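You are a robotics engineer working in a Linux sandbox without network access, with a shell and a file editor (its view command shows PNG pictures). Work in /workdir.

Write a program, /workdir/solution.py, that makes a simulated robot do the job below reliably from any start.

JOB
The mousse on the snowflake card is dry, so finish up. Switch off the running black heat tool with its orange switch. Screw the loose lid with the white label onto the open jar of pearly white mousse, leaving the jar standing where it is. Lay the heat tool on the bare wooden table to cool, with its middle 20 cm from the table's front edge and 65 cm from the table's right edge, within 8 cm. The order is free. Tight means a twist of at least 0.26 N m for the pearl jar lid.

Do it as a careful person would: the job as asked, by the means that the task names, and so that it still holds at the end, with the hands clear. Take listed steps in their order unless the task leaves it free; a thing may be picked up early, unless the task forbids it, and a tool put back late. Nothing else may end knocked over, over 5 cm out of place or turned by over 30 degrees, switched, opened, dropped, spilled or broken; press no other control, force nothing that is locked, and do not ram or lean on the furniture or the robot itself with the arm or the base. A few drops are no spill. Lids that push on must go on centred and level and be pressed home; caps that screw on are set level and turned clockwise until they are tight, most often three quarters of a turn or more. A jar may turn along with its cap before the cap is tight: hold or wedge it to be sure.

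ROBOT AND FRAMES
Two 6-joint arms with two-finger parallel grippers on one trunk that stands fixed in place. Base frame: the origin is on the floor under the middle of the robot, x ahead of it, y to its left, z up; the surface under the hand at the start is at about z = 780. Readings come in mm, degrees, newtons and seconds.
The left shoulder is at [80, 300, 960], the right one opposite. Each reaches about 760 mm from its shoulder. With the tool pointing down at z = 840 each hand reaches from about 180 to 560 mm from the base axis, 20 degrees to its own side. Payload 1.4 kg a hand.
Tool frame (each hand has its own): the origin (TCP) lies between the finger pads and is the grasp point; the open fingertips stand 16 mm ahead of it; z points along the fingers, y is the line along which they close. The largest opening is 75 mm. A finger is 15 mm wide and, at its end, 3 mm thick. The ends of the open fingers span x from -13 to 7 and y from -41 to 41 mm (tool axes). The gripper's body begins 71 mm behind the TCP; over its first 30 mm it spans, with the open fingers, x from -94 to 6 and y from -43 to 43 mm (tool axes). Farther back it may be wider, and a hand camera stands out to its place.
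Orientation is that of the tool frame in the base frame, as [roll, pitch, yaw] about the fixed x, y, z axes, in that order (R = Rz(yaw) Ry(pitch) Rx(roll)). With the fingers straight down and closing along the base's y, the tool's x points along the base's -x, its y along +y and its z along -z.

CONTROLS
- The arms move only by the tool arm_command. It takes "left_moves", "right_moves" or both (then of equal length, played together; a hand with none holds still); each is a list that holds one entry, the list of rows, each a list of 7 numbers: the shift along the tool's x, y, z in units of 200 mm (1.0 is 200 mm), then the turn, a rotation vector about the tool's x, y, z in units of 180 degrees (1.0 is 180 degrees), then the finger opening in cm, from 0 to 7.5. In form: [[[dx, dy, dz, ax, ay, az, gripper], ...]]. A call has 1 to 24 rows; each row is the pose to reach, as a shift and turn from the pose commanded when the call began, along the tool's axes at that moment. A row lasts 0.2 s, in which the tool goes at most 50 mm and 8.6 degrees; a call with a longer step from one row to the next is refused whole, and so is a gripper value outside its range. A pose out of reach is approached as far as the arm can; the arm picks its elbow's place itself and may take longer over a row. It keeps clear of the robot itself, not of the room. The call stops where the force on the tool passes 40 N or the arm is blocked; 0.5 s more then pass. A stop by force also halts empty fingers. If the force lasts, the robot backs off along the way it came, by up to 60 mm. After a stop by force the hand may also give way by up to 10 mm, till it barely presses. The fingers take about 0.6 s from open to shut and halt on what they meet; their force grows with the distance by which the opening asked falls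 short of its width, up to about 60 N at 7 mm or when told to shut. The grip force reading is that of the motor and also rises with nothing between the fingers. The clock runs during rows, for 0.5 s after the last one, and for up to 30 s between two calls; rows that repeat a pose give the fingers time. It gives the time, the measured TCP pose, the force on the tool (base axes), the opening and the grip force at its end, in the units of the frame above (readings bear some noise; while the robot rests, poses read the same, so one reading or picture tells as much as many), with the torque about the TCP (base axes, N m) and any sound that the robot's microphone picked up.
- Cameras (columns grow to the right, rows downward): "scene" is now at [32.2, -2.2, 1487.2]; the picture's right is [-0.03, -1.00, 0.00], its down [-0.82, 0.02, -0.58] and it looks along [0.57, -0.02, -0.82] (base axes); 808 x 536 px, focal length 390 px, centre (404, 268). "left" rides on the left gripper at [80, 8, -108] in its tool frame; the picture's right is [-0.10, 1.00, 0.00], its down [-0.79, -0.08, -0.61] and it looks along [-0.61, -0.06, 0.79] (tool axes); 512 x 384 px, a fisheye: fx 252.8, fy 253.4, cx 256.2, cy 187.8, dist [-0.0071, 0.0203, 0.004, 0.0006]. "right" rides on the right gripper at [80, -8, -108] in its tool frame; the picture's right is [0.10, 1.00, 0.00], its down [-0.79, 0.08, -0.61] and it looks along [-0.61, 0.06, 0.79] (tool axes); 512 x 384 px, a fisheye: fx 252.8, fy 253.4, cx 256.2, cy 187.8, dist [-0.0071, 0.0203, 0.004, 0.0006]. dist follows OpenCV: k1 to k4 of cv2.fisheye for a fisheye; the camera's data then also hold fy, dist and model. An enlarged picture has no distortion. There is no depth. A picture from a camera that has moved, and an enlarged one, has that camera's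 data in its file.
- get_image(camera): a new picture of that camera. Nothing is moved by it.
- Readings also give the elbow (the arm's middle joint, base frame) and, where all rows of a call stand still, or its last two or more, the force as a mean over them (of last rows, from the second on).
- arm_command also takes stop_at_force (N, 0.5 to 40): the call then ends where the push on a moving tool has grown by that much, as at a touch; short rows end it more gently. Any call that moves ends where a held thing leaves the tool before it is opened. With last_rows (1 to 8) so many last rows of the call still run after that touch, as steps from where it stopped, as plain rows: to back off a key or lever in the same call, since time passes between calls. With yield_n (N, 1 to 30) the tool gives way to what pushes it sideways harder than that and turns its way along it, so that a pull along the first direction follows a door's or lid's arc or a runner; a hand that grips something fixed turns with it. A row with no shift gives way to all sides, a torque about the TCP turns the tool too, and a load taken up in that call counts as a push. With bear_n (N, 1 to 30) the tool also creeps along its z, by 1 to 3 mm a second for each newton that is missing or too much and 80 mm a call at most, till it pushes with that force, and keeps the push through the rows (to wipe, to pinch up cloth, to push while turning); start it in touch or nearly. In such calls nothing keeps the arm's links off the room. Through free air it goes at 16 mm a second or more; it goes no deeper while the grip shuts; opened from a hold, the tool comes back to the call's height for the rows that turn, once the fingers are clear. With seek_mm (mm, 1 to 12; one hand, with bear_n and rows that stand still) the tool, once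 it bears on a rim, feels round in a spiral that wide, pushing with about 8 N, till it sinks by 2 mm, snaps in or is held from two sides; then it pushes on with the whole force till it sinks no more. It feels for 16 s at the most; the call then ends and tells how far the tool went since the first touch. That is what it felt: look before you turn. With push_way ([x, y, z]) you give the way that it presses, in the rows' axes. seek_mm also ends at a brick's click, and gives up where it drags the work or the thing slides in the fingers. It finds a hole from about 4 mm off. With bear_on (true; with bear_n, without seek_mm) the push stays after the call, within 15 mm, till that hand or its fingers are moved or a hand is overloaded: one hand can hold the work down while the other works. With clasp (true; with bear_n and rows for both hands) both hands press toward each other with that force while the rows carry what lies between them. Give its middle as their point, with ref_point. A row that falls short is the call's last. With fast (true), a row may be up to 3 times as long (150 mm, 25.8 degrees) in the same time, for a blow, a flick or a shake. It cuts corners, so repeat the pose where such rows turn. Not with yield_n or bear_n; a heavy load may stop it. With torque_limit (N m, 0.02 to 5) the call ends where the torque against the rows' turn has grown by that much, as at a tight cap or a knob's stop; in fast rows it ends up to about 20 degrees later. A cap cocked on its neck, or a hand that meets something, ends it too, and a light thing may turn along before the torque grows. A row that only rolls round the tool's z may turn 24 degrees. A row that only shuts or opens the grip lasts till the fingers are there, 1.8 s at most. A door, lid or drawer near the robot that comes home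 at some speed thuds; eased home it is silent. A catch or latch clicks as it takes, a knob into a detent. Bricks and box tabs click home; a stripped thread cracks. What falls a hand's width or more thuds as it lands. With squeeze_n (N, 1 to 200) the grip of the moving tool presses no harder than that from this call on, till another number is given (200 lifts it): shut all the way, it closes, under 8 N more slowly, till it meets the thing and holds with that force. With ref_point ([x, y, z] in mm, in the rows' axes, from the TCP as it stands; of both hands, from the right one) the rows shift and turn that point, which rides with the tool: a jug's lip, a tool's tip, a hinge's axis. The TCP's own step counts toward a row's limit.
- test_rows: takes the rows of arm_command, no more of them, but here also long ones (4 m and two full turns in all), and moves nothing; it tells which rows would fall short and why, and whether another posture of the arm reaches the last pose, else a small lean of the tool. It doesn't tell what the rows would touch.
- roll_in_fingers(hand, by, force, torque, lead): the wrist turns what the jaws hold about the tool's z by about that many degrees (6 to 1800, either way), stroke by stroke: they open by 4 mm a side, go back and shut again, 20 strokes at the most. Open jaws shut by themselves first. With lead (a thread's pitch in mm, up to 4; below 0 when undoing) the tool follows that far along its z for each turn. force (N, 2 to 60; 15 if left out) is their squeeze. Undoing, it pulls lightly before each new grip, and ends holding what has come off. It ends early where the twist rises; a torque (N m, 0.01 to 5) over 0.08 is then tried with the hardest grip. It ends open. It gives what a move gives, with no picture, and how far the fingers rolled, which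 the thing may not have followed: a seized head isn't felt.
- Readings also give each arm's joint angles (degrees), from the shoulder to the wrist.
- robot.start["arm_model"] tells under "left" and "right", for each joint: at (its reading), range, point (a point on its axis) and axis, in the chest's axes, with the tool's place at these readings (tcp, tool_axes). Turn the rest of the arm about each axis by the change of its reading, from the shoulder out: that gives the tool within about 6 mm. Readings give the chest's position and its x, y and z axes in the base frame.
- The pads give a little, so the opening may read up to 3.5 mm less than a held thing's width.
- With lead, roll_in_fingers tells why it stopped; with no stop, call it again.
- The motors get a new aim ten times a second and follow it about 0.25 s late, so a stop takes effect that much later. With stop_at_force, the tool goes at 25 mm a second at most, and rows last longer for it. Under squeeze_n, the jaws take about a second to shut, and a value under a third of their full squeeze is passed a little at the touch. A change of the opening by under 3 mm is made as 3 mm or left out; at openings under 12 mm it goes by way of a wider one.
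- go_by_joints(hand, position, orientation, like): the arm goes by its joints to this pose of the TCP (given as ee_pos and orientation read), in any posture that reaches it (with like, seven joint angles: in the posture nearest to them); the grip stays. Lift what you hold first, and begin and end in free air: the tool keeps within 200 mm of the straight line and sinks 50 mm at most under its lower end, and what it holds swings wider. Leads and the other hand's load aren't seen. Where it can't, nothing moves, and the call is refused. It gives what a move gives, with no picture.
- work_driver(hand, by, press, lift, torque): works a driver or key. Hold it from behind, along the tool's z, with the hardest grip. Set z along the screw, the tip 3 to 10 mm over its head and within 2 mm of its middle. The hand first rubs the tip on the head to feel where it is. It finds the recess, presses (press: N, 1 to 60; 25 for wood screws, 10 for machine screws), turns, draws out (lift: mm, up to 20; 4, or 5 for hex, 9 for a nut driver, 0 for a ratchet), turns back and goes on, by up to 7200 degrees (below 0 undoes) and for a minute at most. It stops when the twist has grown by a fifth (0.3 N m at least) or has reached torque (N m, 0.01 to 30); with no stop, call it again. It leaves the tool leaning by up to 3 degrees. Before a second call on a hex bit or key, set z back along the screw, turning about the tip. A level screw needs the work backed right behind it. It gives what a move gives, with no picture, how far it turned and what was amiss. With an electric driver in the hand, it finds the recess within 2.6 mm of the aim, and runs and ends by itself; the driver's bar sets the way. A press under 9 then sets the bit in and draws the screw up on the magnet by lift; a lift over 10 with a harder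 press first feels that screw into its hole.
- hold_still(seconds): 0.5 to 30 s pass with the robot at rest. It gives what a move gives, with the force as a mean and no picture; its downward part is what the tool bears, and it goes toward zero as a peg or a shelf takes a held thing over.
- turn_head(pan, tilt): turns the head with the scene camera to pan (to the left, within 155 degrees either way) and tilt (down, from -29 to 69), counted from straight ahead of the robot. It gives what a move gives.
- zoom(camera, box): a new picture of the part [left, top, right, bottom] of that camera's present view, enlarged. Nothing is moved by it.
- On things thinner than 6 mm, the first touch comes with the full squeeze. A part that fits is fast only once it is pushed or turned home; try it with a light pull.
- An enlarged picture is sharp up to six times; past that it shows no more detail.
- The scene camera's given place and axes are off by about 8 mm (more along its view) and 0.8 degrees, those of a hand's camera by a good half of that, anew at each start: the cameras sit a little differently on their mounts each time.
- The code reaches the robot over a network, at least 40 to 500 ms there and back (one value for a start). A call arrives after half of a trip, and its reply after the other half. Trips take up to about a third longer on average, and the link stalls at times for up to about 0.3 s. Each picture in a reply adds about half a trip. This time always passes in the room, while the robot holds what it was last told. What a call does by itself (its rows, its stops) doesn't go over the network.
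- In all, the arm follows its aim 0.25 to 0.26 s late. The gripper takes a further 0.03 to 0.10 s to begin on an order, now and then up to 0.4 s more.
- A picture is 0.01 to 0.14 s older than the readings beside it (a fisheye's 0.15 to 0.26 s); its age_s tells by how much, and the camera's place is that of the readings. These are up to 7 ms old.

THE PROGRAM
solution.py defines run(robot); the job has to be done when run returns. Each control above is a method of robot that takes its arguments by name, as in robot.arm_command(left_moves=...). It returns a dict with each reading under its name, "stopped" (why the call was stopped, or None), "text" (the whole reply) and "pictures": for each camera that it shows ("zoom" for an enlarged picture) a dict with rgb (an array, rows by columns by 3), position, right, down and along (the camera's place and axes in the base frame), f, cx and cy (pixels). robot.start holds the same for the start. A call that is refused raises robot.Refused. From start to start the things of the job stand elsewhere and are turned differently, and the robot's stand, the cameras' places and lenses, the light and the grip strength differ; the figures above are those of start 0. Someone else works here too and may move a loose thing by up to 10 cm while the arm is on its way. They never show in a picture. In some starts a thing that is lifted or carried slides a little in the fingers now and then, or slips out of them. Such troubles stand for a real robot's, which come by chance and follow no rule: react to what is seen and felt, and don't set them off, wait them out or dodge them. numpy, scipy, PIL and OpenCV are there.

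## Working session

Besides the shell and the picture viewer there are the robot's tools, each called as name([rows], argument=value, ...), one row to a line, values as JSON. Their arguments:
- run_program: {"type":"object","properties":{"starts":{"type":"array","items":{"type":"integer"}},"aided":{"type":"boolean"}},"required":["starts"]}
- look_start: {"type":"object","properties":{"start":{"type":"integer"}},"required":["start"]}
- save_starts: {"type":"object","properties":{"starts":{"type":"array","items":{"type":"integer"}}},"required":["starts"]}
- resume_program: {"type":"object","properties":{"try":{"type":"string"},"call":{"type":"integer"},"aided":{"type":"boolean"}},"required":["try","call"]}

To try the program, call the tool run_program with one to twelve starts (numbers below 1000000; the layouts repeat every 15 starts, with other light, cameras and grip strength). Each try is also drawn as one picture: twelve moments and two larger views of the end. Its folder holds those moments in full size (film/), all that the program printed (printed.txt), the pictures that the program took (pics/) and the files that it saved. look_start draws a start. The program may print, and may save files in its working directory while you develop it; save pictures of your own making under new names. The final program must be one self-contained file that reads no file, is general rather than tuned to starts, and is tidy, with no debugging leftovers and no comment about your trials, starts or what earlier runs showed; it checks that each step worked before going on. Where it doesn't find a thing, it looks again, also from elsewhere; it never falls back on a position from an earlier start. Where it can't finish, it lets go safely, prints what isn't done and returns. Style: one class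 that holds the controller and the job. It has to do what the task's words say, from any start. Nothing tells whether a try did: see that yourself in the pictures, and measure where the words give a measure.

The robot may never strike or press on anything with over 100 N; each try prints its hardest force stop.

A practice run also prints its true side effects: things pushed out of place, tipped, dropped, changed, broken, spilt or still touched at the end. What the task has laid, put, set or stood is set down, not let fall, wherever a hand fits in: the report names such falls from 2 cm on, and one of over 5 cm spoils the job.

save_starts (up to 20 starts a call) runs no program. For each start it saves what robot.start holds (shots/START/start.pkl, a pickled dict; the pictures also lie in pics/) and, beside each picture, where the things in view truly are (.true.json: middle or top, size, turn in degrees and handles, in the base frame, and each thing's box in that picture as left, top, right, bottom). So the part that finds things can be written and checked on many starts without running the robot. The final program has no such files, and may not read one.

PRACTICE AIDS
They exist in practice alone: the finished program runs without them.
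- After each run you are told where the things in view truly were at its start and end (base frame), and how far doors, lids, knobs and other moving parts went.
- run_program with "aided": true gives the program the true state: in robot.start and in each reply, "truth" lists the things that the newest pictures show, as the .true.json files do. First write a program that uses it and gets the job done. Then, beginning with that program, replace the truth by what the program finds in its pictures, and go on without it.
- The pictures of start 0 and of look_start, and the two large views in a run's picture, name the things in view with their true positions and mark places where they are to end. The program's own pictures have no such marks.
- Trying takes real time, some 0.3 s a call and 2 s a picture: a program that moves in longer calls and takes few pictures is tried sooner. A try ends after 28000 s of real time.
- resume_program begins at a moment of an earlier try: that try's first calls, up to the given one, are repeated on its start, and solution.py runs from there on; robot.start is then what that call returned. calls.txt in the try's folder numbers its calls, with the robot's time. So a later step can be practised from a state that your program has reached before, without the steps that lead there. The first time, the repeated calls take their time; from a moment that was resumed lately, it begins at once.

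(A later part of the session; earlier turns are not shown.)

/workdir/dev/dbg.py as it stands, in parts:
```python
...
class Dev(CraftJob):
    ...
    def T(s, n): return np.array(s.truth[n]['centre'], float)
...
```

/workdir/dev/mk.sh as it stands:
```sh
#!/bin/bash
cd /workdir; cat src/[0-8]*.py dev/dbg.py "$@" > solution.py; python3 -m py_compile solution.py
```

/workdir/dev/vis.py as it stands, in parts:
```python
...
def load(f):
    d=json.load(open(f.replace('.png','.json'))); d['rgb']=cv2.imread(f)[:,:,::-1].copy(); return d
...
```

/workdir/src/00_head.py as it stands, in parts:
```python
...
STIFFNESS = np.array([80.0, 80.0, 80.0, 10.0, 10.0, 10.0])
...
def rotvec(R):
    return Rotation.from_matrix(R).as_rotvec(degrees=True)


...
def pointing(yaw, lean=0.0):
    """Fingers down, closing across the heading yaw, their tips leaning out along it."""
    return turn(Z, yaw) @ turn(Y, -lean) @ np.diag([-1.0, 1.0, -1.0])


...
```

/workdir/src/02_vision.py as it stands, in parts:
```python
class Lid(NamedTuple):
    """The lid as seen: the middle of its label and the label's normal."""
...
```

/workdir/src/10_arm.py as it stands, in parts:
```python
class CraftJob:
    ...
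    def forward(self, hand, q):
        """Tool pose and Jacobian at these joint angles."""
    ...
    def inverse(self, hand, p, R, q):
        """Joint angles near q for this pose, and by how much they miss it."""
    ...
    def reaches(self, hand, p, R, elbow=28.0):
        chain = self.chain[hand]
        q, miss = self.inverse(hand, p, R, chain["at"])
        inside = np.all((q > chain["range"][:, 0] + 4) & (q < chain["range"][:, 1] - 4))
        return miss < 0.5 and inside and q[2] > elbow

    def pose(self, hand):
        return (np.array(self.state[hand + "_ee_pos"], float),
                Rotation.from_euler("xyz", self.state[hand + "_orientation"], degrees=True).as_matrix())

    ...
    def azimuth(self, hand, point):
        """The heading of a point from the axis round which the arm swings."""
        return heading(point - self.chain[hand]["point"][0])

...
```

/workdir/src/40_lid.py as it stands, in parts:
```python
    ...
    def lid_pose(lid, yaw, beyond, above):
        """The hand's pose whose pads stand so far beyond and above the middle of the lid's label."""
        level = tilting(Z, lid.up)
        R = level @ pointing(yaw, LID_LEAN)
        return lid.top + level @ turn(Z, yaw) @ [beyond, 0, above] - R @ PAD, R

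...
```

```bash
cd /workdir && sed -i "s/j.state\['text'\]\[:330\].replace('\\\\n',' | ')/[l for l in j.state['text'].splitlines() if 'reach' in l or 'allow' in l], j.forward(h, j.aim[h])[0]/; /^    print(j.state\['text'\])/d" dev/e11.py && cat dev/e11.py && dev/mk.sh dev/e11.py
```

```text
def run(robot):
    j = Dev(robot); h='left'
    held = Lid(np.array([0,0,7.0]), unit(np.array([-.204,-.009,-1])))
    j.grip[h]=0
    try:
        j.press_lid(h, held, 0, [4,8]); j.press_lid(h, held, 0, np.linspace(8,29,5))
        for k in range(5):
            j.press_lid(h, held, 15, [36]*3); j.show(h, k, 'pearl jar lid'); print(j.aim[h], j.joints(h), j.state['left_joint angles'])
            print('   ', [l for l in j.state['text'].splitlines() if 'reach' in l or 'allow' in l], j.forward(h, j.aim[h])[0])
    except Exception as e: print(e)
    print(j.chain[h]['range'].T)
```

resume_program(try="017_start0", call=92, aided=true)

```text
start 0: the program ran to its end; ended at 133 s after 10 calls; force stops 0; side effects: pearl jar/cap is still touched; picture: runs/020_start0/film.png
truly, at the start (base frame, mm): heat tool switch middle [567.0, -103.0, 841.0], turned to 14.0 degrees (shut 0.0, open 14.0); pearl mousse jar middle [322.0, 6.0, 795.0], turned 79.0 degrees; heat tool middle [591.0, -78.0, 813.0], turned 45.0 degrees; craft table middle [652.0, 0.0, 390.0], turned -90.0 degrees; pearl jar lid middle [390.0, 160.0, 787.0], turned -90.0 degrees; craft spatula middle [350.0, 404.0, 786.0], turned -90.0 degrees; plain teal card middle [545.0, 385.0, 780.0], its own corners [[486.0, 451.0, 780.0], [496.0, 311.0, 780.0], [604.0, 319.0, 780.0], [594.0, 459.0, 780.0]], 100% lying open; heat tool cord middle [605.0, -409.0, 788.0]; right tape strip middle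 [633.0, -132.0, 789.0], turned -90.0 degrees; wire stand middle [632.0, -102.0, 813.0], turned to 0.0 degrees (shut 0.0, open 65.0); white card middle [680.0, 390.0, 780.0], its own corners [[632.0, 464.0, 780.0], [620.0, 325.0, 780.0], [728.0, 316.0, 780.0], [740.0, 455.0, 780.0]], 100% lying open; snowflake stencil middle [627.0, -57.0, 787.0], turned -84.0 degrees; left tape strip middle [593.0, 4.0, 789.0], turned -90.0 degrees; heat tool plug middle [630.0, -575.0, 828.0], turned -90.0 degrees; teal snowflake card middle [662.0, 46.0, 787.0], its own corners [[575.0, 62.0, 787.0], [668.0, -43.0, 788.0], [748.0, 29.0, 787.0], [656.0, 134.0, 787.0]], 100% lying open; far tape strip middle [713.0, -35.0, 789.0], turned -90.0 degrees
truly, at the end (base frame, mm): heat tool switch middle [380.0, -247.0, 834.0], turned to -0.1 degrees (shut 0.0, open 14.0); pearl mousse jar middle [320.0, 4.0, 795.0], turned 79.0 degrees; heat tool middle [386.0, -212.0, 806.0], turned 77.0 degrees; craft table middle [652.0, 0.0, 390.0], turned -90.0 degrees; pearl jar lid middle [320.0, 4.0, 809.0], turned -149.0 degrees; wire stand middle [433.0, -211.0, 804.0], turned to -0.0 degrees (shut 0.0, open 65.0); left tape strip middle [593.0, 4.0, 789.0], turned -90.0 degrees; snowflake stencil middle [627.0, -57.0, 787.0], turned -84.0 degrees; heat tool cord middle [581.0, -449.0, 788.0]; right tape strip middle [633.0, -132.0, 789.0], turned -90.0 degrees; teal snowflake card middle [662.0, 46.0, 787.0], its own corners [[575.0, 62.0, 787.0], [668.0, -42.0, 788.0], [748.0, 29.0, 787.0], [656.0, 134.0, 787.0]], 100% lying open; glass craft mat middle [683.0, -9.0, 783.0], turned -90.0 degrees; far tape strip middle [713.0, -35.0, 789.0], turned -90.0 degrees; heat tool plug middle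 [630.0, -575.0, 828.0], turned -90.0 degrees; plain teal card middle [545.0, 385.0, 780.0], its own corners [[486.0, 451.0, 780.0], [496.0, 311.0, 780.0], [604.0, 319.0, 780.0], [594.0, 459.0, 780.0]], 100% lying open
truly, parts that move: heat tool switch turns from 0 (shut) to 14 (open) degrees: 14 at the start, -0.1 to 14 on the way, -0.1 at the end; wire stand turns from 0 (shut) to 65 (open) degrees: 0 at the start, 0 to 0 on the way, -0 at the end
0 l t 127.0 [311.1   1.6 814.3] F [-0.  -0.6 37.4] T [-13. -43.  10.] w 71.8 lid [320, 4, 809] -129.0 0 
[ 48.1  43.6 103.3  49.8 102.1  93.5] [ 48.   34.6  97.   50.  100.3  94.1] [48.0, 34.6, 0.0, 96.9, 49.9, 100.3, 94.1]
    ["left joints allow a turn about the tool's z of: [170.0, -20.0]"] [266.7  57.7 742.5]
1 l t 128.8 [310.7   1.9 814. ] F [-1.1  0.8 37.2] T [-13. -30.  12.] w 71.8 lid [320, 4, 809] -143.0 0 
[ 48.1  43.9 103.4  47.4 101.8  78.7] [ 48.   34.2  97.7  46.6 100.2  79.1] [48.0, 34.3, 0.0, 97.7, 46.5, 100.2, 79.2]
    ["left joints allow a turn about the tool's z of: [10.0, -30.0]"] [264.3  59.6 741.2]
2 l t 129.8 [310.7   1.6 814. ] F [-0.8  1.2 38. ] T [-76. -67.  13.] w 71.8 lid [320, 4, 809] -148.0 0 
[ 48.2  43.6 104.1  44.5 100.8  63.9] [ 48.1  34.1  97.9  45.4 100.   74. ] [48.1, 34.2, 0.0, 97.8, 45.4, 100.0, 74.0]
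    ["left hand out of reach, approached as far as the arm can: row 2 (row 2: the arm would meet the robot's body; short by 1.0 mm and 4.0 degrees)", "left joints allow a turn about the tool's z of: [0.0, -40.0]"] [263.1  61.1 741.3]
3 l t 131.1 [311.    1.9 813.9] F [-0.1  0.5 37.7] T [-56. -62.  12.] w 71.8 lid [320, 4, 809] -149.0 0 
[ 48.3  43.5 104.3  43.5 100.3  58.8] [48.  34.1 97.9 45.3 99.9 73.5] [48.1, 34.2, 0.0, 97.8, 45.3, 100.0, 73.5]
    ["left hand out of reach, approached as far as the arm can: row 3 (row 3: the arm would meet the robot's body; short by 0.0 mm and 5.0 degrees)", "left joints allow a turn about the tool's z of: [0.0, -40.0]"] [262.9  61.1 741.2]
4 l t 132.9 [311.1   2.  813.9] F [ 0.7 -0.7 37.7] T [-20. -30.  12.] w 71.8 lid [320, 4, 809] -149.0 0 
[ 48.3  43.5 104.3  43.4 100.3  58.4] [ 48.   34.1  98.   45.2 100.   73.1] [48.1, 34.2, 0.0, 97.9, 45.2, 100.0, 73.1]
    ["left joints allow a turn about the tool's z of: [0.0, -40.0]"] [263.1  61.4 741.2]
[[-148.  -88.    2.  -88.    2. -118.]
 [ 173.  118.  175.   88.  178.  118.]]
```

```bash
cd /workdir && f(){ sed 's/  */ /g; s/^[a-z_/]*\/\([a-z_]*\)\/bear / /; s/ w [0-9.]* / /' $1 | cut -c1-170; }; echo 1; f runs/017_start1/log.txt | awk '/offset/{p=1} p' | grep -v 'rel' | awk 'NR<7 || NR%2==0 || NR>20'; echo 2;  f runs/017_start2/log.txt | awk '/offset/{p=1} p' | head -32 | cut -c1-125
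cat > dev/e12.py <<'E'
def run(robot):
    j = Dev(robot); h='left'; p0, R0 = j.pose(h); import re
    def test(poses):
        rows=[[*((p-p0)@R0/200).tolist(), *(rotvec(R0.T@R)/180).tolist(), 7.5] for p,R in poses]
        return robot.test_rows(left_moves=[rows])
    first=True
    for z,y,yaw,lean in ((741,60,13,12),(815,60,13,12),(900,60,13,12),(741,0,0,12),(741,120,30,12),(741,180,45,12),(741,240,50,12),(741,-50,-10,12),(741,60,-30,12),(741,60,45,12),(741,60,-60,12),(741,60,13,0),(741,60,-120,12)):
        xs=np.arange(310,180,-6)[:22]; R=pointing(yaw,lean)
        r=test([(np.array([380.,y,z]),R)]+[(np.array([x,y,z],float),R) for x in xs])
        if first: print({k:v for k,v in r.items() if k!='pictures'}); first=False
        m=re.search(r'row (\d+): ([^;]*)', r['text'])
        if m:
            p=np.array([xs[int(m[1])-2]+3,y,z]); c=p+R@[80,8,-108]; print(z,y,yaw,lean,'tcp',p,'cam',c,np.hypot(*c[:2]).round(),m[2][:50])
        else: print(z,y,yaw,lean,r['text'][:150])
E
dev/mk.sh dev/e12.py
```

```text
1
 offset [33.8 65.6 21.7] true [40. 61. 20.2] held [1.7 0.1 7.2] [-12.1 -0.1]
 offset [32.7 45.5 19.9] true [37. 41. 19.2] held [1.7 0.1 7.3] [-12.1 -0.1]
 offset [ 6.6 -2.1 27.6] true [ 6. -3. 27.2] held [1.6 0.1 7.3] [-12. -0.1]
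 offset [-0.2 0.7 23.1] true [ 0. 0. 22.2] held [1.7 0.2 7.3] [-12.1 -0.1]
 l t 136.9 [336. -49.2 825.1] F [0.4 0.5 6.8] T [-9. 5. -2.] lid [338, -40, 810] -115.0 1 jar [338, -40, 795] 12.0 1 
 sunk to [-1.7 1.3 -8. ]
 l t 141.3 [331.8 -47.2 812.5] F [-0.5 0.1 32.6] T [-48. -29. 4.] lid [338, -39, 809] -129.0 0 jar [338, -39, 795] 12.0 0 
 l t 145.2 [330.1 -48.2 811.7] F [-1. 0.9 36. ] T [-67. -29. 4.] lid [339, -39, 809] -158.0 0 jar [339, -39, 795] 12.0 0 
 l t 149.2 [327.2 -49.5 811.7] F [ 0.7 1.1 35.4] T [-13. 16. 10.] lid [339, -39, 809] 174.0 0 jar [339, -39, 795] 12.0 0 
 l t 153.1 [324.8 -48.5 811.6] F [-0.3 2.5 34.4] T [-8. 8. 11.] lid [339, -39, 808] 146.0 0 jar [339, -39, 795] 12.0 0 
 l t 157.0 [322.9 -46.9 810.9] F [ 0.1 1.1 35.4] T [25. 21. 12.] lid [339, -39, 808] 117.0 0 jar [339, -39, 795] 12.0 0 
 l t 160.9 [322.1 -45. 810.4] F [-0.3 3.1 34.7] T [11. 13. 12.] lid [339, -39, 808] 89.0 0 jar [339, -39, 795] 12.0 0 
 l t 165.0 [322.7 -42.8 809.7] F [ 0. 1.7 35.2] T [77. 65. 3.] lid [339, -39, 807] 60.0 0 jar [339, -39, 795] 12.0 0 
 l t 166.9 [323.3 -42.2 809.4] F [ 1. 1. 34.9] T [84. 66. 7.] lid [338, -39, 807] 46.0 0 jar [338, -39, 795] 12.0 0 
 l t 168.9 [324.7 -41.6 809. ] F [ 1.6 -0.1 34.9] T [28. 23. 15.] lid [338, -40, 807] 32.0 0 jar [338, -40, 795] 12.0 0 
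 l t 171.2 [328.5 -43.7 822. ] F [ 0.5 -0.1 4.9] T [ 9. 17. -6.] lid [338, -39, 807] 32.0 0 jar [338, -39, 795] 12.0 0 
grip l t 172.4 [327.9 -42.1 819.2] F [0.4 0.2 3.1] T [ 7. 2. -3.] lid [338, -39, 807] 32.0 0 jar [338, -39, 795] 12.0 0 
grip l t 200.7 [328.8 -54.5 823.3] F [ 1.5 -2. -0.1] T [3. 1. 1.] lid [330, -46, 807] 33.0 0 jar [330, -46, 795] 13.0 0 
 l t 203.5 [325.6 -53.3 815.3] F [ 1.3 0.1 25. ] T [65. 77. -8.] lid [330, -46, 807] 33.0 0 jar [330, -46, 795] 13.0 0 
 l t 205.4 [323.7 -53.3 809.4] F [ 0.6 -0.3 31.9] T [89. 83. 0.] lid [330, -46, 807] 19.0 0 jar [330, -46, 795] 13.0 0 
 l t 207.4 [322.8 -54.8 808.2] F [ 0.5 1. 36.2] T [-33. 6. 2.] lid [330, -46, 807] 5.0 0 jar [330, -46, 795] 13.0 0 
 l t 209.4 [322.8 -55.6 808.2] F [-0.9 2.3 35.5] T [-30. 0. 23.] lid [331, -46, 807] -8.0 0 jar [331, -46, 795] 11.0 0 
 l t 211.3 [322.6 -55.9 808.3] F [ 0.9 0.7 35.4] T [-13. 6. 24.] lid [331, -46, 806] -10.0 0 jar [331, -46, 795] 11.0 0 
 l t 213.3 [322.7 -56.1 808.3] F [ 1.2 -0.1 35.5] T [-7. 13. 33.] lid [331, -46, 806] -13.0 0 jar [331, -46, 795] 10.0 0 
 l t 215.3 [322.8 -56.4 808.6] F [ 0.5 1. 34.7] T [ 3. 22. 29.] lid [332, -46, 806] -15.0 0 jar [332, -46, 795] 9.0 0 
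 l t 217.2 [323.1 -56.6 808.5] F [ 1.1 0.3 35.5] T [ 7. 22. 33.] lid [332, -46, 806] -18.0 0 jar [332, -46, 795] 8.0 0 
 l t 219.2 [323.4 -57. 808.3] F [ 0. 1.8 34.9] T [ 8. 21. 36.] lid [333, -47, 806] -20.0 0 jar [333, -47, 795] 6.0 0 
 l t 221.5 [326.9 -60.8 821.7] F [-0.5 2.2 3.6] T [ 0. 3. -14.] lid [332, -47, 806] -18.0 0 jar [332, -47, 795] 8.0 0 
grip l t 222.6 [325.9 -60.5 820.5] F [-0.3 1.2 2.6] T [ 5. -2. -6.] lid [332, -47, 806] -18.0 0 jar [332, -47, 795] 8.0 0 
The job is done.
2
 offset [24.9 71.4 21.2] true [26. 70. 21.2] held [-0.1 -0.1 7.9] [-11.8 -0.1]
 offset [26.2 48.6 19.4] true [27. 48. 19.2] held [ 0. -0.1 8. ] [-11.9 -0.1]
 offset [-1.2 -1.4 26.8] true [-1. -1. 25.2] held [ 0. -0.2 8.1] [-11.9 -0.1]
 offset [-1.4 -2. 27.8] true [-1. -2. 25.2] held [ 0. -0.1 8.1] [-11.9 -0.1]
 offset [-0.3 -1.4 28.5] true [ 0. -1. 26.2] held [-0. -0.2 8.1] [-11.8 -0.1]
 offset [-0.4 0.3 25.4] true [ 0. 1. 23.2] held [ 0. -0. 8.1] [-11.9 -0.1]
 l t 121.2 [419.7 -70.7 834.1] F [ 0.7 -1.1 6.9] T [14. 22. -2.] lid [423, -60, 817] -107.0 0 jar [420, -60, 795] 141.0 0 
 sunk to [-1.5 0.1 -0.2]
 l t 122.8 [420.2 -70.6 836.4] F [-4.5 4.4 -0.5] T [-2. 1. 3.] lid [423, -60, 818] -108.0 0 jar [420, -60, 795] 141.0 0 
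 offset [25.9 49.4 16.5] true [27. 48. 16.2] held [0. 0. 8.] [-12. -0.1]
 offset [ 2.3 3.3 32. ] true [ 2. 3. 30.2] held [-0. -0.1 8.1] [-11.9 -0.1]
 offset [ 1.7 -0.9 28. ] true [ 2. -1. 26.2] held [-0. 0. 8.1] [-12. -0.1]
 offset [ 0.5 -0.1 27.2] true [ 1. 0. 26.2] held [ 0.1 -0.1 8.2] [-12. -0.1]
 l t 138.2 [418.4 -74. 834.8] F [ 2.9 -3. 7.3] T [19. 17. -2.] lid [422, -62, 817] -106.0 1 jar [420, -60, 795] 141.0 0 
 sunk to [ 0.2 -1.4 -0.3]
 l t 139.8 [418.4 -73.6 836.7] F [-0.2 0.5 -0.5] T [-3. 0. 0.] lid [422, -62, 817] -106.0 1 jar [420, -60, 795] 141.0 0 
 offset [22.6 47.2 21.4] true [24. 46. 21.2] held [ 0. -0.1 8. ] [-12.2 -0.1]
 offset [ 4.3 1.7 35.8] true [ 5. 1. 34.2] held [-0.1 -0.1 8. ] [-12.1 -0.1]
 offset [ 2.1 0. 29.4] true [ 2. 0. 28.2] held [-0.2 0.1 8. ] [-12.1 -0.3]
 offset [-1.8 0.2 23.8] true [-2. 0. 22.2] held [ 0. -0.1 8.2] [-12.2 -0.2]
 offset [-0.3 -0.2 30.2] true [-1. 0. 28.2] held [-0.1 -0.2 8. ] [-12.2 -0.1]
 l t 156.8 [417.5 -73.5 834.7] F [-5.2 5.7 3.8] T [ 4. 10. 1.] lid [422, -62, 817] -107.0 1 jar [420, -60, 795] 141.0 0 
 sunk to [-1.3 -1.1 -0.2]
 l t 158.4 [417.5 -73.9 836.6] F [ 1.8 -1.7 -1.1] T [-1. -3. -1.] lid [421, -62, 817] -107.0 1 jar [420, -60, 795] 141.0 0 
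 offset [25.6 45.2 25. ] true [26. 44. 24.2] held [ 0. -0.1 8. ] [-12.2 -0.2]
 offset [ 2.6 1.5 33.2] true [ 3. 1. 32.2] held [-0.1 -0. 8.1] [-12.2 -0.2]
 offset [ 0.1 0.8 27.4] true [ 0. 1. 25.2] held [-0.2 -0.3 8. ] [-12.1 -0.1]
 l t 171.9 [415.3 -72. 826.2] F [-0.4 0.6 7.7] T [-13. -11. 0.] lid [419, -60, 810] -107.0 1 jar [419, -60, 795] 141.0 1 
 sunk to [-3.2 1. -8.7]
 l t 174.1 [411.5 -72.4 818.3] F [-2.7 3.6 26.3] T [-32. -51. -3.] lid [419, -60, 809] -107.0 0 jar [419, -60, 795] 141.0 0 
 l t 175.9 [409.2 -72.2 812.2] F [ 2.1 -1. 33.1] T [ 0. -10. 6.] lid [419, -60, 809] -121.0 0 jar [419, -60, 795] 141.0 0 
 l t 177.7 [408.5 -72.2 811.4] F [ 0.3 1.1 35.4] T [-56. -60. 11.] lid [419, -60, 809] -134.0 0 jar [419, -60, 795] 141.0 0 
```

run_program(starts=[0], aided=true)

```text
start 0: the program ran to its end; ended at 2 s after 13 calls; force stops 0; side effects: none; picture: runs/021_start0/film.png
truly, at the start (base frame, mm): heat tool switch middle [567.0, -103.0, 841.0], turned to 14.0 degrees (shut 0.0, open 14.0); pearl mousse jar middle [322.0, 6.0, 795.0], turned 79.0 degrees; heat tool middle [591.0, -78.0, 813.0], turned 45.0 degrees; craft table middle [652.0, 0.0, 390.0], turned -90.0 degrees; pearl jar lid middle [390.0, 160.0, 787.0], turned -90.0 degrees; craft spatula middle [350.0, 404.0, 786.0], turned -90.0 degrees; plain teal card middle [545.0, 385.0, 780.0], its own corners [[486.0, 451.0, 780.0], [496.0, 311.0, 780.0], [604.0, 319.0, 780.0], [594.0, 459.0, 780.0]], 100% lying open; heat tool cord middle [605.0, -409.0, 788.0]; right tape strip middle [633.0, -132.0, 789.0], turned -90.0 degrees; wire stand middle [632.0, -102.0, 813.0], turned to 0.0 degrees (shut 0.0, open 65.0); white card middle [680.0, 390.0, 780.0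], its own corners [[632.0, 464.0, 780.0], [620.0, 325.0, 780.0], [728.0, 316.0, 780.0], [740.0, 455.0, 780.0]], 100% lying open; snowflake stencil middle [627.0, -57.0, 787.0], turned -84.0 degrees; left tape strip middle [593.0, 4.0, 789.0], turned -90.0 degrees; heat tool plug middle [630.0, -575.0, 828.0], turned -90.0 degrees; teal snowflake card middle [662.0, 46.0, 787.0], its own corners [[575.0, 62.0, 787.0], [668.0, -43.0, 788.0], [748.0, 29.0, 787.0], [656.0, 134.0, 787.0]], 100% lying open; far tape strip middle [713.0, -35.0, 789.0], turned -90.0 degrees
truly, at the end (base frame, mm): heat tool switch middle [567.0, -103.0, 841.0], turned to 14.0 degrees (shut 0.0, open 14.0); pearl mousse jar middle [322.0, 6.0, 795.0], turned 79.0 degrees; heat tool middle [591.0, -78.0, 813.0], turned 45.0 degrees; craft table middle [652.0, 0.0, 390.0], turned -90.0 degrees; pearl jar lid middle [390.0, 160.0, 787.0], turned -90.0 degrees; craft spatula middle [350.0, 404.0, 786.0], turned -90.0 degrees; plain teal card middle [545.0, 385.0, 780.0], its own corners [[486.0, 451.0, 780.0], [496.0, 311.0, 780.0], [604.0, 319.0, 780.0], [594.0, 459.0, 780.0]], 100% lying open; heat tool cord middle [605.0, -409.0, 788.0]; right tape strip middle [633.0, -132.0, 789.0], turned -90.0 degrees; wire stand middle [632.0, -102.0, 813.0], turned to 0.0 degrees (shut 0.0, open 65.0); white card middle [680.0, 390.0, 780.0], its own corners [[632.0, 464.0, 780.0], [620.0, 325.0, 780.0], [728.0, 316.0, 780.0], [740.0, 455.0, 780.0]], 100% lying open; snowflake stencil middle [627.0, -57.0, 787.0], turned -84.0 degrees; left tape strip middle [593.0, 4.0, 789.0], turned -90.0 degrees; heat tool plug middle [630.0, -575.0, 828.0], turned -90.0 degrees; teal snowflake card middle [662.0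, 46.0, 787.0], its own corners [[575.0, 62.0, 787.0], [668.0, -43.0, 788.0], [748.0, 29.0, 787.0], [656.0, 134.0, 787.0]], 100% lying open; far tape strip middle [713.0, -35.0, 789.0], turned -90.0 degrees
truly, parts that move: heat tool switch turns from 0 (shut) to 14 (open) degrees: 14 at the start, 14 to 14 on the way, 14 at the end; wire stand turns from 0 (shut) to 65 (open) degrees: 0 at the start, 0 to 0 on the way, 0 at the end
urns', 'axis': [0.0, 0.0, 1.0], 'pivot': [638.0, -60.0, 813.0], 'now': 0.0, 'shut_open': [0.0, 65.0]}, {'name': 'white card', 'centre': [680.0, 390.0, 780.0], 'corners': [[740.0, 455.0, 780.0], [632.0, 464.0, 780.0], [620.0, 325.0, 780.0], [728.0, 316.0, 780.0]], 'top_z': 780.0, 'own_corners': [[632.0, 464.0, 780.0], [620.0, 325.0, 780.0], [728.0, 316.0, 780.0], [740.0, 455.0, 780.0]], 'lies_open': 1.0}, {'name': 'snowflake stencil', 'centre': [627.0, -57.0, 787.0], 'size': [136.0, 180.0, 0.0], 'yaw': -84.0, 'tilt': 0, 'foot_top_z': [787.0, 787.0]}, {'name': 'left tape strip', 'centre': [593.0, 4.0, 789.0], 'size': [29.0, 55.0, 3.0], 'yaw': -90.0, 'tilt': 0, 'foot_top_z': [786.0, 791.0]}, {'name': 'heat tool plug', 'centre': [630.0, -575.0, 828.0], 'size': [36.0, 40.0, 43.0], 'yaw': -90.0, 'tilt': 0, 'foot_top_z': [806.0, 849.0]}, {'name': 'teal snowflake card', 'centre': [662.0, 46.0, 787.0], 'corners': [[748.0, 29.0, 787.0], [656.0, 134.0, 787.0], [575.0, 62.0, 787.0], [668.0, -43.0, 788.0]], 'top_z': 788.0, 'own_corners': [[575.0, 62.0, 787.0], [668.0, -43.0, 788.0], [748.0, 29.0, 787.0], [656.0, 134.0, 787.0]], 'lies_open': 1.0}, {'name': 'far tape strip', 'centre': [713.0, -35.0, 789.0], 'size': [83.0, 32.0, 3.0], 'yaw': -90.0, 'tilt': 0, 'foot_top_z': [786.0, 791.0]}]}
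741 60 13 12 tcp [283  60 741] cam [183.1  45.1 830. ] 189.0 the arm would meet the robot's body
815 60 13 12 tcp [187  60 815] cam [ 87.1  45.1 904. ] 98.0 the arm would meet the robot's body
900 60 13 12 every row is in reach
741 0 0 12 tcp [289   0 741] cam [188.3   8.  830. ] 188.0 the arm would meet the robot's body
741 120 30 12 tcp [277 120 741] cam [185.8  76.6 830. ] 201.0 the arm would meet the robot's body
741 180 45 12 tcp [259 180 741] cam [182.1 114.4 830. ] 215.0 the arm would meet the robot's body
741 240 50 12 tcp [253 240 741] cam [182.1 168.  830. ] 248.0 the arm would meet the robot's body
741 -50 -10 12 tcp [283 -50 741] cam [185.2 -24.6 830. ] 187.0 the arm would meet the robot's body
741 60 -30 12 tcp [271  60 741] cam [187.8 117.3 830. ] 221.0 the arm would meet the robot's body
741 60 45 12 tcp [259  60 741] cam [182.1  -5.6 830. ] 182.0 the arm would meet the robot's body
741 60 -60 12 tcp [223  60 741] cam [179.6 151.2 830. ] 235.0 the arm would meet the robot's body
741 60 13 0 tcp [253  60 741] cam [173.3  49.8 849. ] 180.0 the arm would meet the robot's body
741 60 -120 12 tcp [253  60 741] cam [310.3 143.2 830. ] 342.0 the arm would meet the robot's body
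```

```bash
cd /workdir && head -c 900 runs/021_start0/printed.txt; echo; grep -A0 -E "rel|^grip l" runs/017_start1/log.txt runs/017_start6/log.txt | sed 's/  */ /g' | cut -c14-150; python3 - <<'E'
import json,glob
J=[]
for s in range(15):
    t=json.load(open(glob.glob(f'/workdir/shots/{s}/pics/*scene*.true.json')[0])); t=t['things'] if isinstance(t,dict) else t
    d={x['name']:x['centre'][:2] for x in t}; J.append((s,d['pearl mousse jar'],d['pearl jar lid']))
print(J)
open('/workdir/dev/e12.py','w').write('''JARS=%r
def run(robot):
    j = Dev(robot); import re
    def test(h,poses):
        p0,R0=j.pose(h)
        rows=[[*((p-p0)@R0/200).tolist(), *(rotvec(R0.T@R)/180).tolist(), 7.5] for p,R in poses]
        return robot.test_rows(**{h+'_moves':[rows]})['text']
    def virt(h,top,yaw,f):
        p,R=j.lid_pose(Lid(top,Z),yaw,2,-5); q=j.inverse(h,p,R,j.chain[h]['at'])[0]
        tq=j.forward(h,q)[2].T@np.r_[-f*Z,np.cross(top-p,-f*Z)/200]/1000
        return j.forward(h,q+np.degrees(tq/STIFFNESS))[:2]
    shown=0
    for s,jar,lid in JARS:
        if jar[0]>345: continue
        top=np.r_[jar,815.]
        for h in ('left','right'):
            az=j.azimuth(h,top); out=[]
            for f in (38,14):
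                m=''
                for a in range(110,-111,-10):
                    if not j.reaches(h,*j.lid_pose(Lid(top,Z),az+a,2,-5)): m+=' '; continue
                    p,R=virt(h,top,az+a,f)
                    t=test(h,[(p+[60,0,120],pointing(az)),(p+[60,0,120],R),(p,R)])
                    ok='every row is in reach' in t; m+='#' if ok else '.'
                    if not ok and shown<2: print(t); shown+=1
                out.append(m)
            print(s,jar,h[0],round(az),*out,sep=' | ')
'''%J)
E
dev/mk.sh dev/e12.py
```

```text
{'stopped': None, 'text': "left hand would fall short: row 7, 8, 9, 10, 11, 12, 13, 14, 15, 16, 17, 18, 19, 20, 21, 22, 23 (row 7: the arm would meet the robot's body; short by 8.0 mm and 0.0 degrees; no clear posture reaches the last pose from here; it does with the tool turned by [-7.0, 29.0, 0.0] degrees about the base axes)", 'left hand would fall short': "row 7, 8, 9, 10, 11, 12, 13, 14, 15, 16, 17, 18, 19, 20, 21, 22, 23 (row 7: the arm would meet the robot's body; short by 8.0 mm and 0.0 degrees; no clear posture reaches the last pose from here; it does with the tool turned by [-7.0, 29.0, 0.0] degrees about the base axes)", 'truth': [{'name': 'heat tool switch', 'centre': [567.0, -103.0, 841.0], 'handles': [[567.0, -102.0, 845.0]], 'moves': 'turns', 'axis': [-0.71, 0.7, 0.0], 'pivot': [567.0, -103.0, 840.0], 'now': 14.0, 'shut_open': [0.0, 14.0]}, {'name': 'pearl mousse jar', 'ce
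t1/log.txt: lid [401.9 155.6 793.8] [-3.7 1.5] rel [48.7 -2.4 74.7]
t1/log.txt: lid [398.4 155.9 794.8] [-3.8 2. ] rel [25.9 3.7 28.8]
t1/log.txt: lid [397.9 157.5 795.8] [-3.8 2. ] rel [18.4 1. 0.8]
t1/log.txt:grip l t 116.5 [397.8 155.4 802.8] F [-0.9 0.5 -0.4] T [ 7. -7. 1.] w 72.1 lid [394, 158, 787] -89.0 0 jar [340, -40, 795] 12.
t1/log.txt: lid [398.1 155.1 795.4] [-3.7 2.2] rel [1.6 0.2 7.3]

t1/log.txt:grip l t 172.4 [327.9 -42.1 819.2] F [0.4 0.2 3.1] T [ 7. 2. -3.] w 75.1 lid [338, -39, 807] 32.0 0 jar [338, -39, 795] 12.0 0
t1/log.txt: lid [338.6 -51. 816.7] [-2.5 3.5] rel [ 24.6 -12.8 29.1]
t1/log.txt: lid [331.3 -53.1 817.2] [-2.6 3.6] rel [ 26.2 -7.2 -12.5]
t1/log.txt:grip l t 200.7 [328.8 -54.5 823.3] F [ 1.5 -2. -0.1] T [3. 1. 1.] w 72.1 lid [330, -46, 807] 33.0 0 jar [330, -46, 795] 13.0 0
t1/log.txt: lid [328.1 -56.1 817.2] [-2.5 4. ] rel [2.8 0.1 5.6]

t1/log.txt:grip l t 222.6 [325.9 -60.5 820.5] F [-0.3 1.2 2.6] T [ 5. -2. -6.] w 75.1 lid [332, -47, 806] -18.0 0 jar [332, -47, 795] 8.0

t6/log.txt: lid [387.1 158.3 791.4] [-0.2 -0.5] rel [36.8 -0.6 80.4]
t6/log.txt: lid [386.9 157.5 791.9] [-0.3 -0.5] rel [28.3 -1. 30.2]
t6/log.txt: lid [386.2 157.7 792.6] [-0.3 -0.5] rel [19.7 0.3 1. ]
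t6/log.txt:grip l t 134.5 [385.7 155.8 798.3] F [ 3.4 -2. -0. ] T [4. 1. 1.] w 71.6 lid [388, 160, 787] -91.0 0 jar [439, 72, 795] 179.0 
t6/log.txt: lid [385.8 157.9 792.7] [-0.3 -0.2] rel [-0.8 0.2 5.9]

t6/log.txt:grip l t 196.9 [448.1 72.6 820.3] F [-0.7 0.3 0. ] T [ 0. 2. -1.] w 74.9 lid [447, 78, 807] 52.0 0 jar [447, 78, 795] 164.0 0 
t6/log.txt: lid [440.9 76.2 813.2] [-0.3 -0.3] rel [24.6 3.8 32.2]
t6/log.txt: lid [441. 77.1 813.8] [-0.5 -0.3] rel [19.2 0.4 1.9]
t6/log.txt:grip l t 223.9 [441.7 73.3 819.7] F [0.7 0.2 0.5] T [-6. 10. 0.] w 71.3 lid [444, 79, 807] 49.0 0 jar [444, 79, 795] 162.0 0 
t6/log.txt: lid [442. 74.5 813.6] [-0.5 -0.2] rel [0.1 0. 6.2]

t6/log.txt:grip l t 249.9 [446.4 77.2 816.6] F [-0.2 0.9 2.1] T [ 0. 0. -8.] w 74.9 lid [449, 81, 806] -23.0 0 jar [449, 81, 795] 154.0 0
[(0, [322.0, 6.0], [390.0, 160.0]), (1, [340.0, -40.0], [390.0, 160.0]), (2, [420.0, -60.0], [440.0, 110.0]), (3, [405.0, 23.0], [440.0, 160.0]), (4, [365.0, 16.0], [390.0, 160.0]), (5, [348.0, 41.0], [340.0, 160.0]), (6, [439.0, 72.0], [390.0, 160.0]), (7, [432.0, 69.0], [440.0, 160.0]), (8, [477.0, 96.0], [440.0, 210.0]), (9, [330.0, 51.0], [390.0, 210.0]), (10, [413.0, -17.0], [390.0, 160.0]), (11, [312.0, 26.0], [340.0, 160.0]), (12, [306.0, 93.0], [390.0, 210.0]), (13, [361.0, -31.0], [390.0, 160.0]), (14, [277.0, 72.0], [340.0, 160.0])]
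```

run_program(starts=[0], aided=true)

```text
start 0: the program ran to its end; ended at 72 s after 552 calls; force stops 0; side effects: none; picture: runs/022_start0/film.png
truly, at the start (base frame, mm): heat tool switch middle [567.0, -103.0, 841.0], turned to 14.0 degrees (shut 0.0, open 14.0); pearl mousse jar middle [322.0, 6.0, 795.0], turned 79.0 degrees; heat tool middle [591.0, -78.0, 813.0], turned 45.0 degrees; craft table middle [652.0, 0.0, 390.0], turned -90.0 degrees; pearl jar lid middle [390.0, 160.0, 787.0], turned -90.0 degrees; craft spatula middle [350.0, 404.0, 786.0], turned -90.0 degrees; plain teal card middle [545.0, 385.0, 780.0], its own corners [[486.0, 451.0, 780.0], [496.0, 311.0, 780.0], [604.0, 319.0, 780.0], [594.0, 459.0, 780.0]], 100% lying open; heat tool cord middle [605.0, -409.0, 788.0]; right tape strip middle [633.0, -132.0, 789.0], turned -90.0 degrees; wire stand middle [632.0, -102.0, 813.0], turned to 0.0 degrees (shut 0.0, open 65.0); white card middle [680.0, 390.0, 780.0], its own corners [[632.0, 464.0, 780.0], [620.0, 325.0, 780.0], [728.0, 316.0, 780.0], [740.0, 455.0, 780.0]], 100% lying open; snowflake stencil middle [627.0, -57.0, 787.0], turned -84.0 degrees; left tape strip middle [593.0, 4.0, 789.0], turned -90.0 degrees; heat tool plug middle [630.0, -575.0, 828.0], turned -90.0 degrees; teal snowflake card middle [662.0, 46.0, 787.0], its own corners [[575.0, 62.0, 787.0], [668.0, -43.0, 788.0], [748.0, 29.0, 787.0], [656.0, 134.0, 787.0]], 100% lying open; far tape strip middle [713.0, -35.0, 789.0], turned -90.0 degrees
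truly, at the end (base frame, mm): heat tool switch middle [567.0, -103.0, 841.0], turned to 14.0 degrees (shut 0.0, open 14.0); pearl mousse jar middle [322.0, 6.0, 795.0], turned 79.0 degrees; heat tool middle [591.0, -78.0, 813.0], turned 45.0 degrees; craft table middle [652.0, 0.0, 390.0], turned -90.0 degrees; pearl jar lid middle [390.0, 160.0, 787.0], turned -90.0 degrees; craft spatula middle [350.0, 404.0, 786.0], turned -90.0 degrees; plain teal card middle [545.0, 385.0, 780.0], its own corners [[486.0, 451.0, 780.0], [496.0, 311.0, 780.0], [604.0, 319.0, 780.0], [594.0, 459.0, 780.0]], 100% lying open; heat tool cord middle [605.0, -409.0, 788.0]; right tape strip middle [633.0, -132.0, 789.0], turned -90.0 degrees; wire stand middle [632.0, -102.0, 813.0], turned to 0.0 degrees (shut 0.0, open 65.0); white card middle [680.0, 390.0, 780.0], its own corners [[632.0, 464.0, 780.0], [620.0, 325.0, 780.0], [728.0, 316.0, 780.0], [740.0, 455.0, 780.0]], 100% lying open; snowflake stencil middle [627.0, -57.0, 787.0], turned -84.0 degrees; left tape strip middle [593.0, 4.0, 789.0], turned -90.0 degrees; heat tool plug middle [630.0, -575.0, 828.0], turned -90.0 degrees; teal snowflake card middle [662.0, 46.0, 787.0], its own corners [[575.0, 62.0, 787.0], [668.0, -43.0, 788.0], [748.0, 29.0, 787.0], [656.0, 134.0, 787.0]], 100% lying open; far tape strip middle [713.0, -35.0, 789.0], turned -90.0 degrees
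truly, parts that move: heat tool switch turns from 0 (shut) to 14 (open) degrees: 14 at the start, 14 to 14 on the way, 14 at the end; wire stand turns from 0 (shut) to 65 (open) degrees: 0 at the start, 0 to 0 on the way, 0 at the end
0 | [322.0, 6.0] | l | -48 | ####################### | #######################
0 | [322.0, 6.0] | r | 49 | ####################### | #######################
left hand would fall short: row 2 (row 2: joint 4 at its end (1 is at the shoulder); short by 2.0 mm and 3.0 degrees; another posture of the arm reaches the last pose)
left hand would fall short: row 2 (row 2: joint 4 at its end (1 is at the shoulder); short by 2.0 mm and 17.0 degrees; another posture of the arm reaches the last pose)
1 | [340.0, -40.0] | l | -51 | ######################. | .###################...
1 | [340.0, -40.0] | r | 43 | ####################### | #######################
9 | [330.0, 51.0] | l | -43 | ####################### | #######################
9 | [330.0, 51.0] | r | 52 | .###################### | ...##################..
11 | [312.0, 26.0] | l | -47 | ####################### | #######################
11 | [312.0, 26.0] | r | 52 | ################...#### | #######################
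12 | [306.0, 93.0] | l | -40 | ####################### | #######################
12 | [306.0, 93.0] | r | 58 | ..#############.....##. | .......................
14 | [277.0, 72.0] | l | -46 | ##..#############...... | #######################
14 | [277.0, 72.0] | r | 60 | .......######.......... | .######################
```

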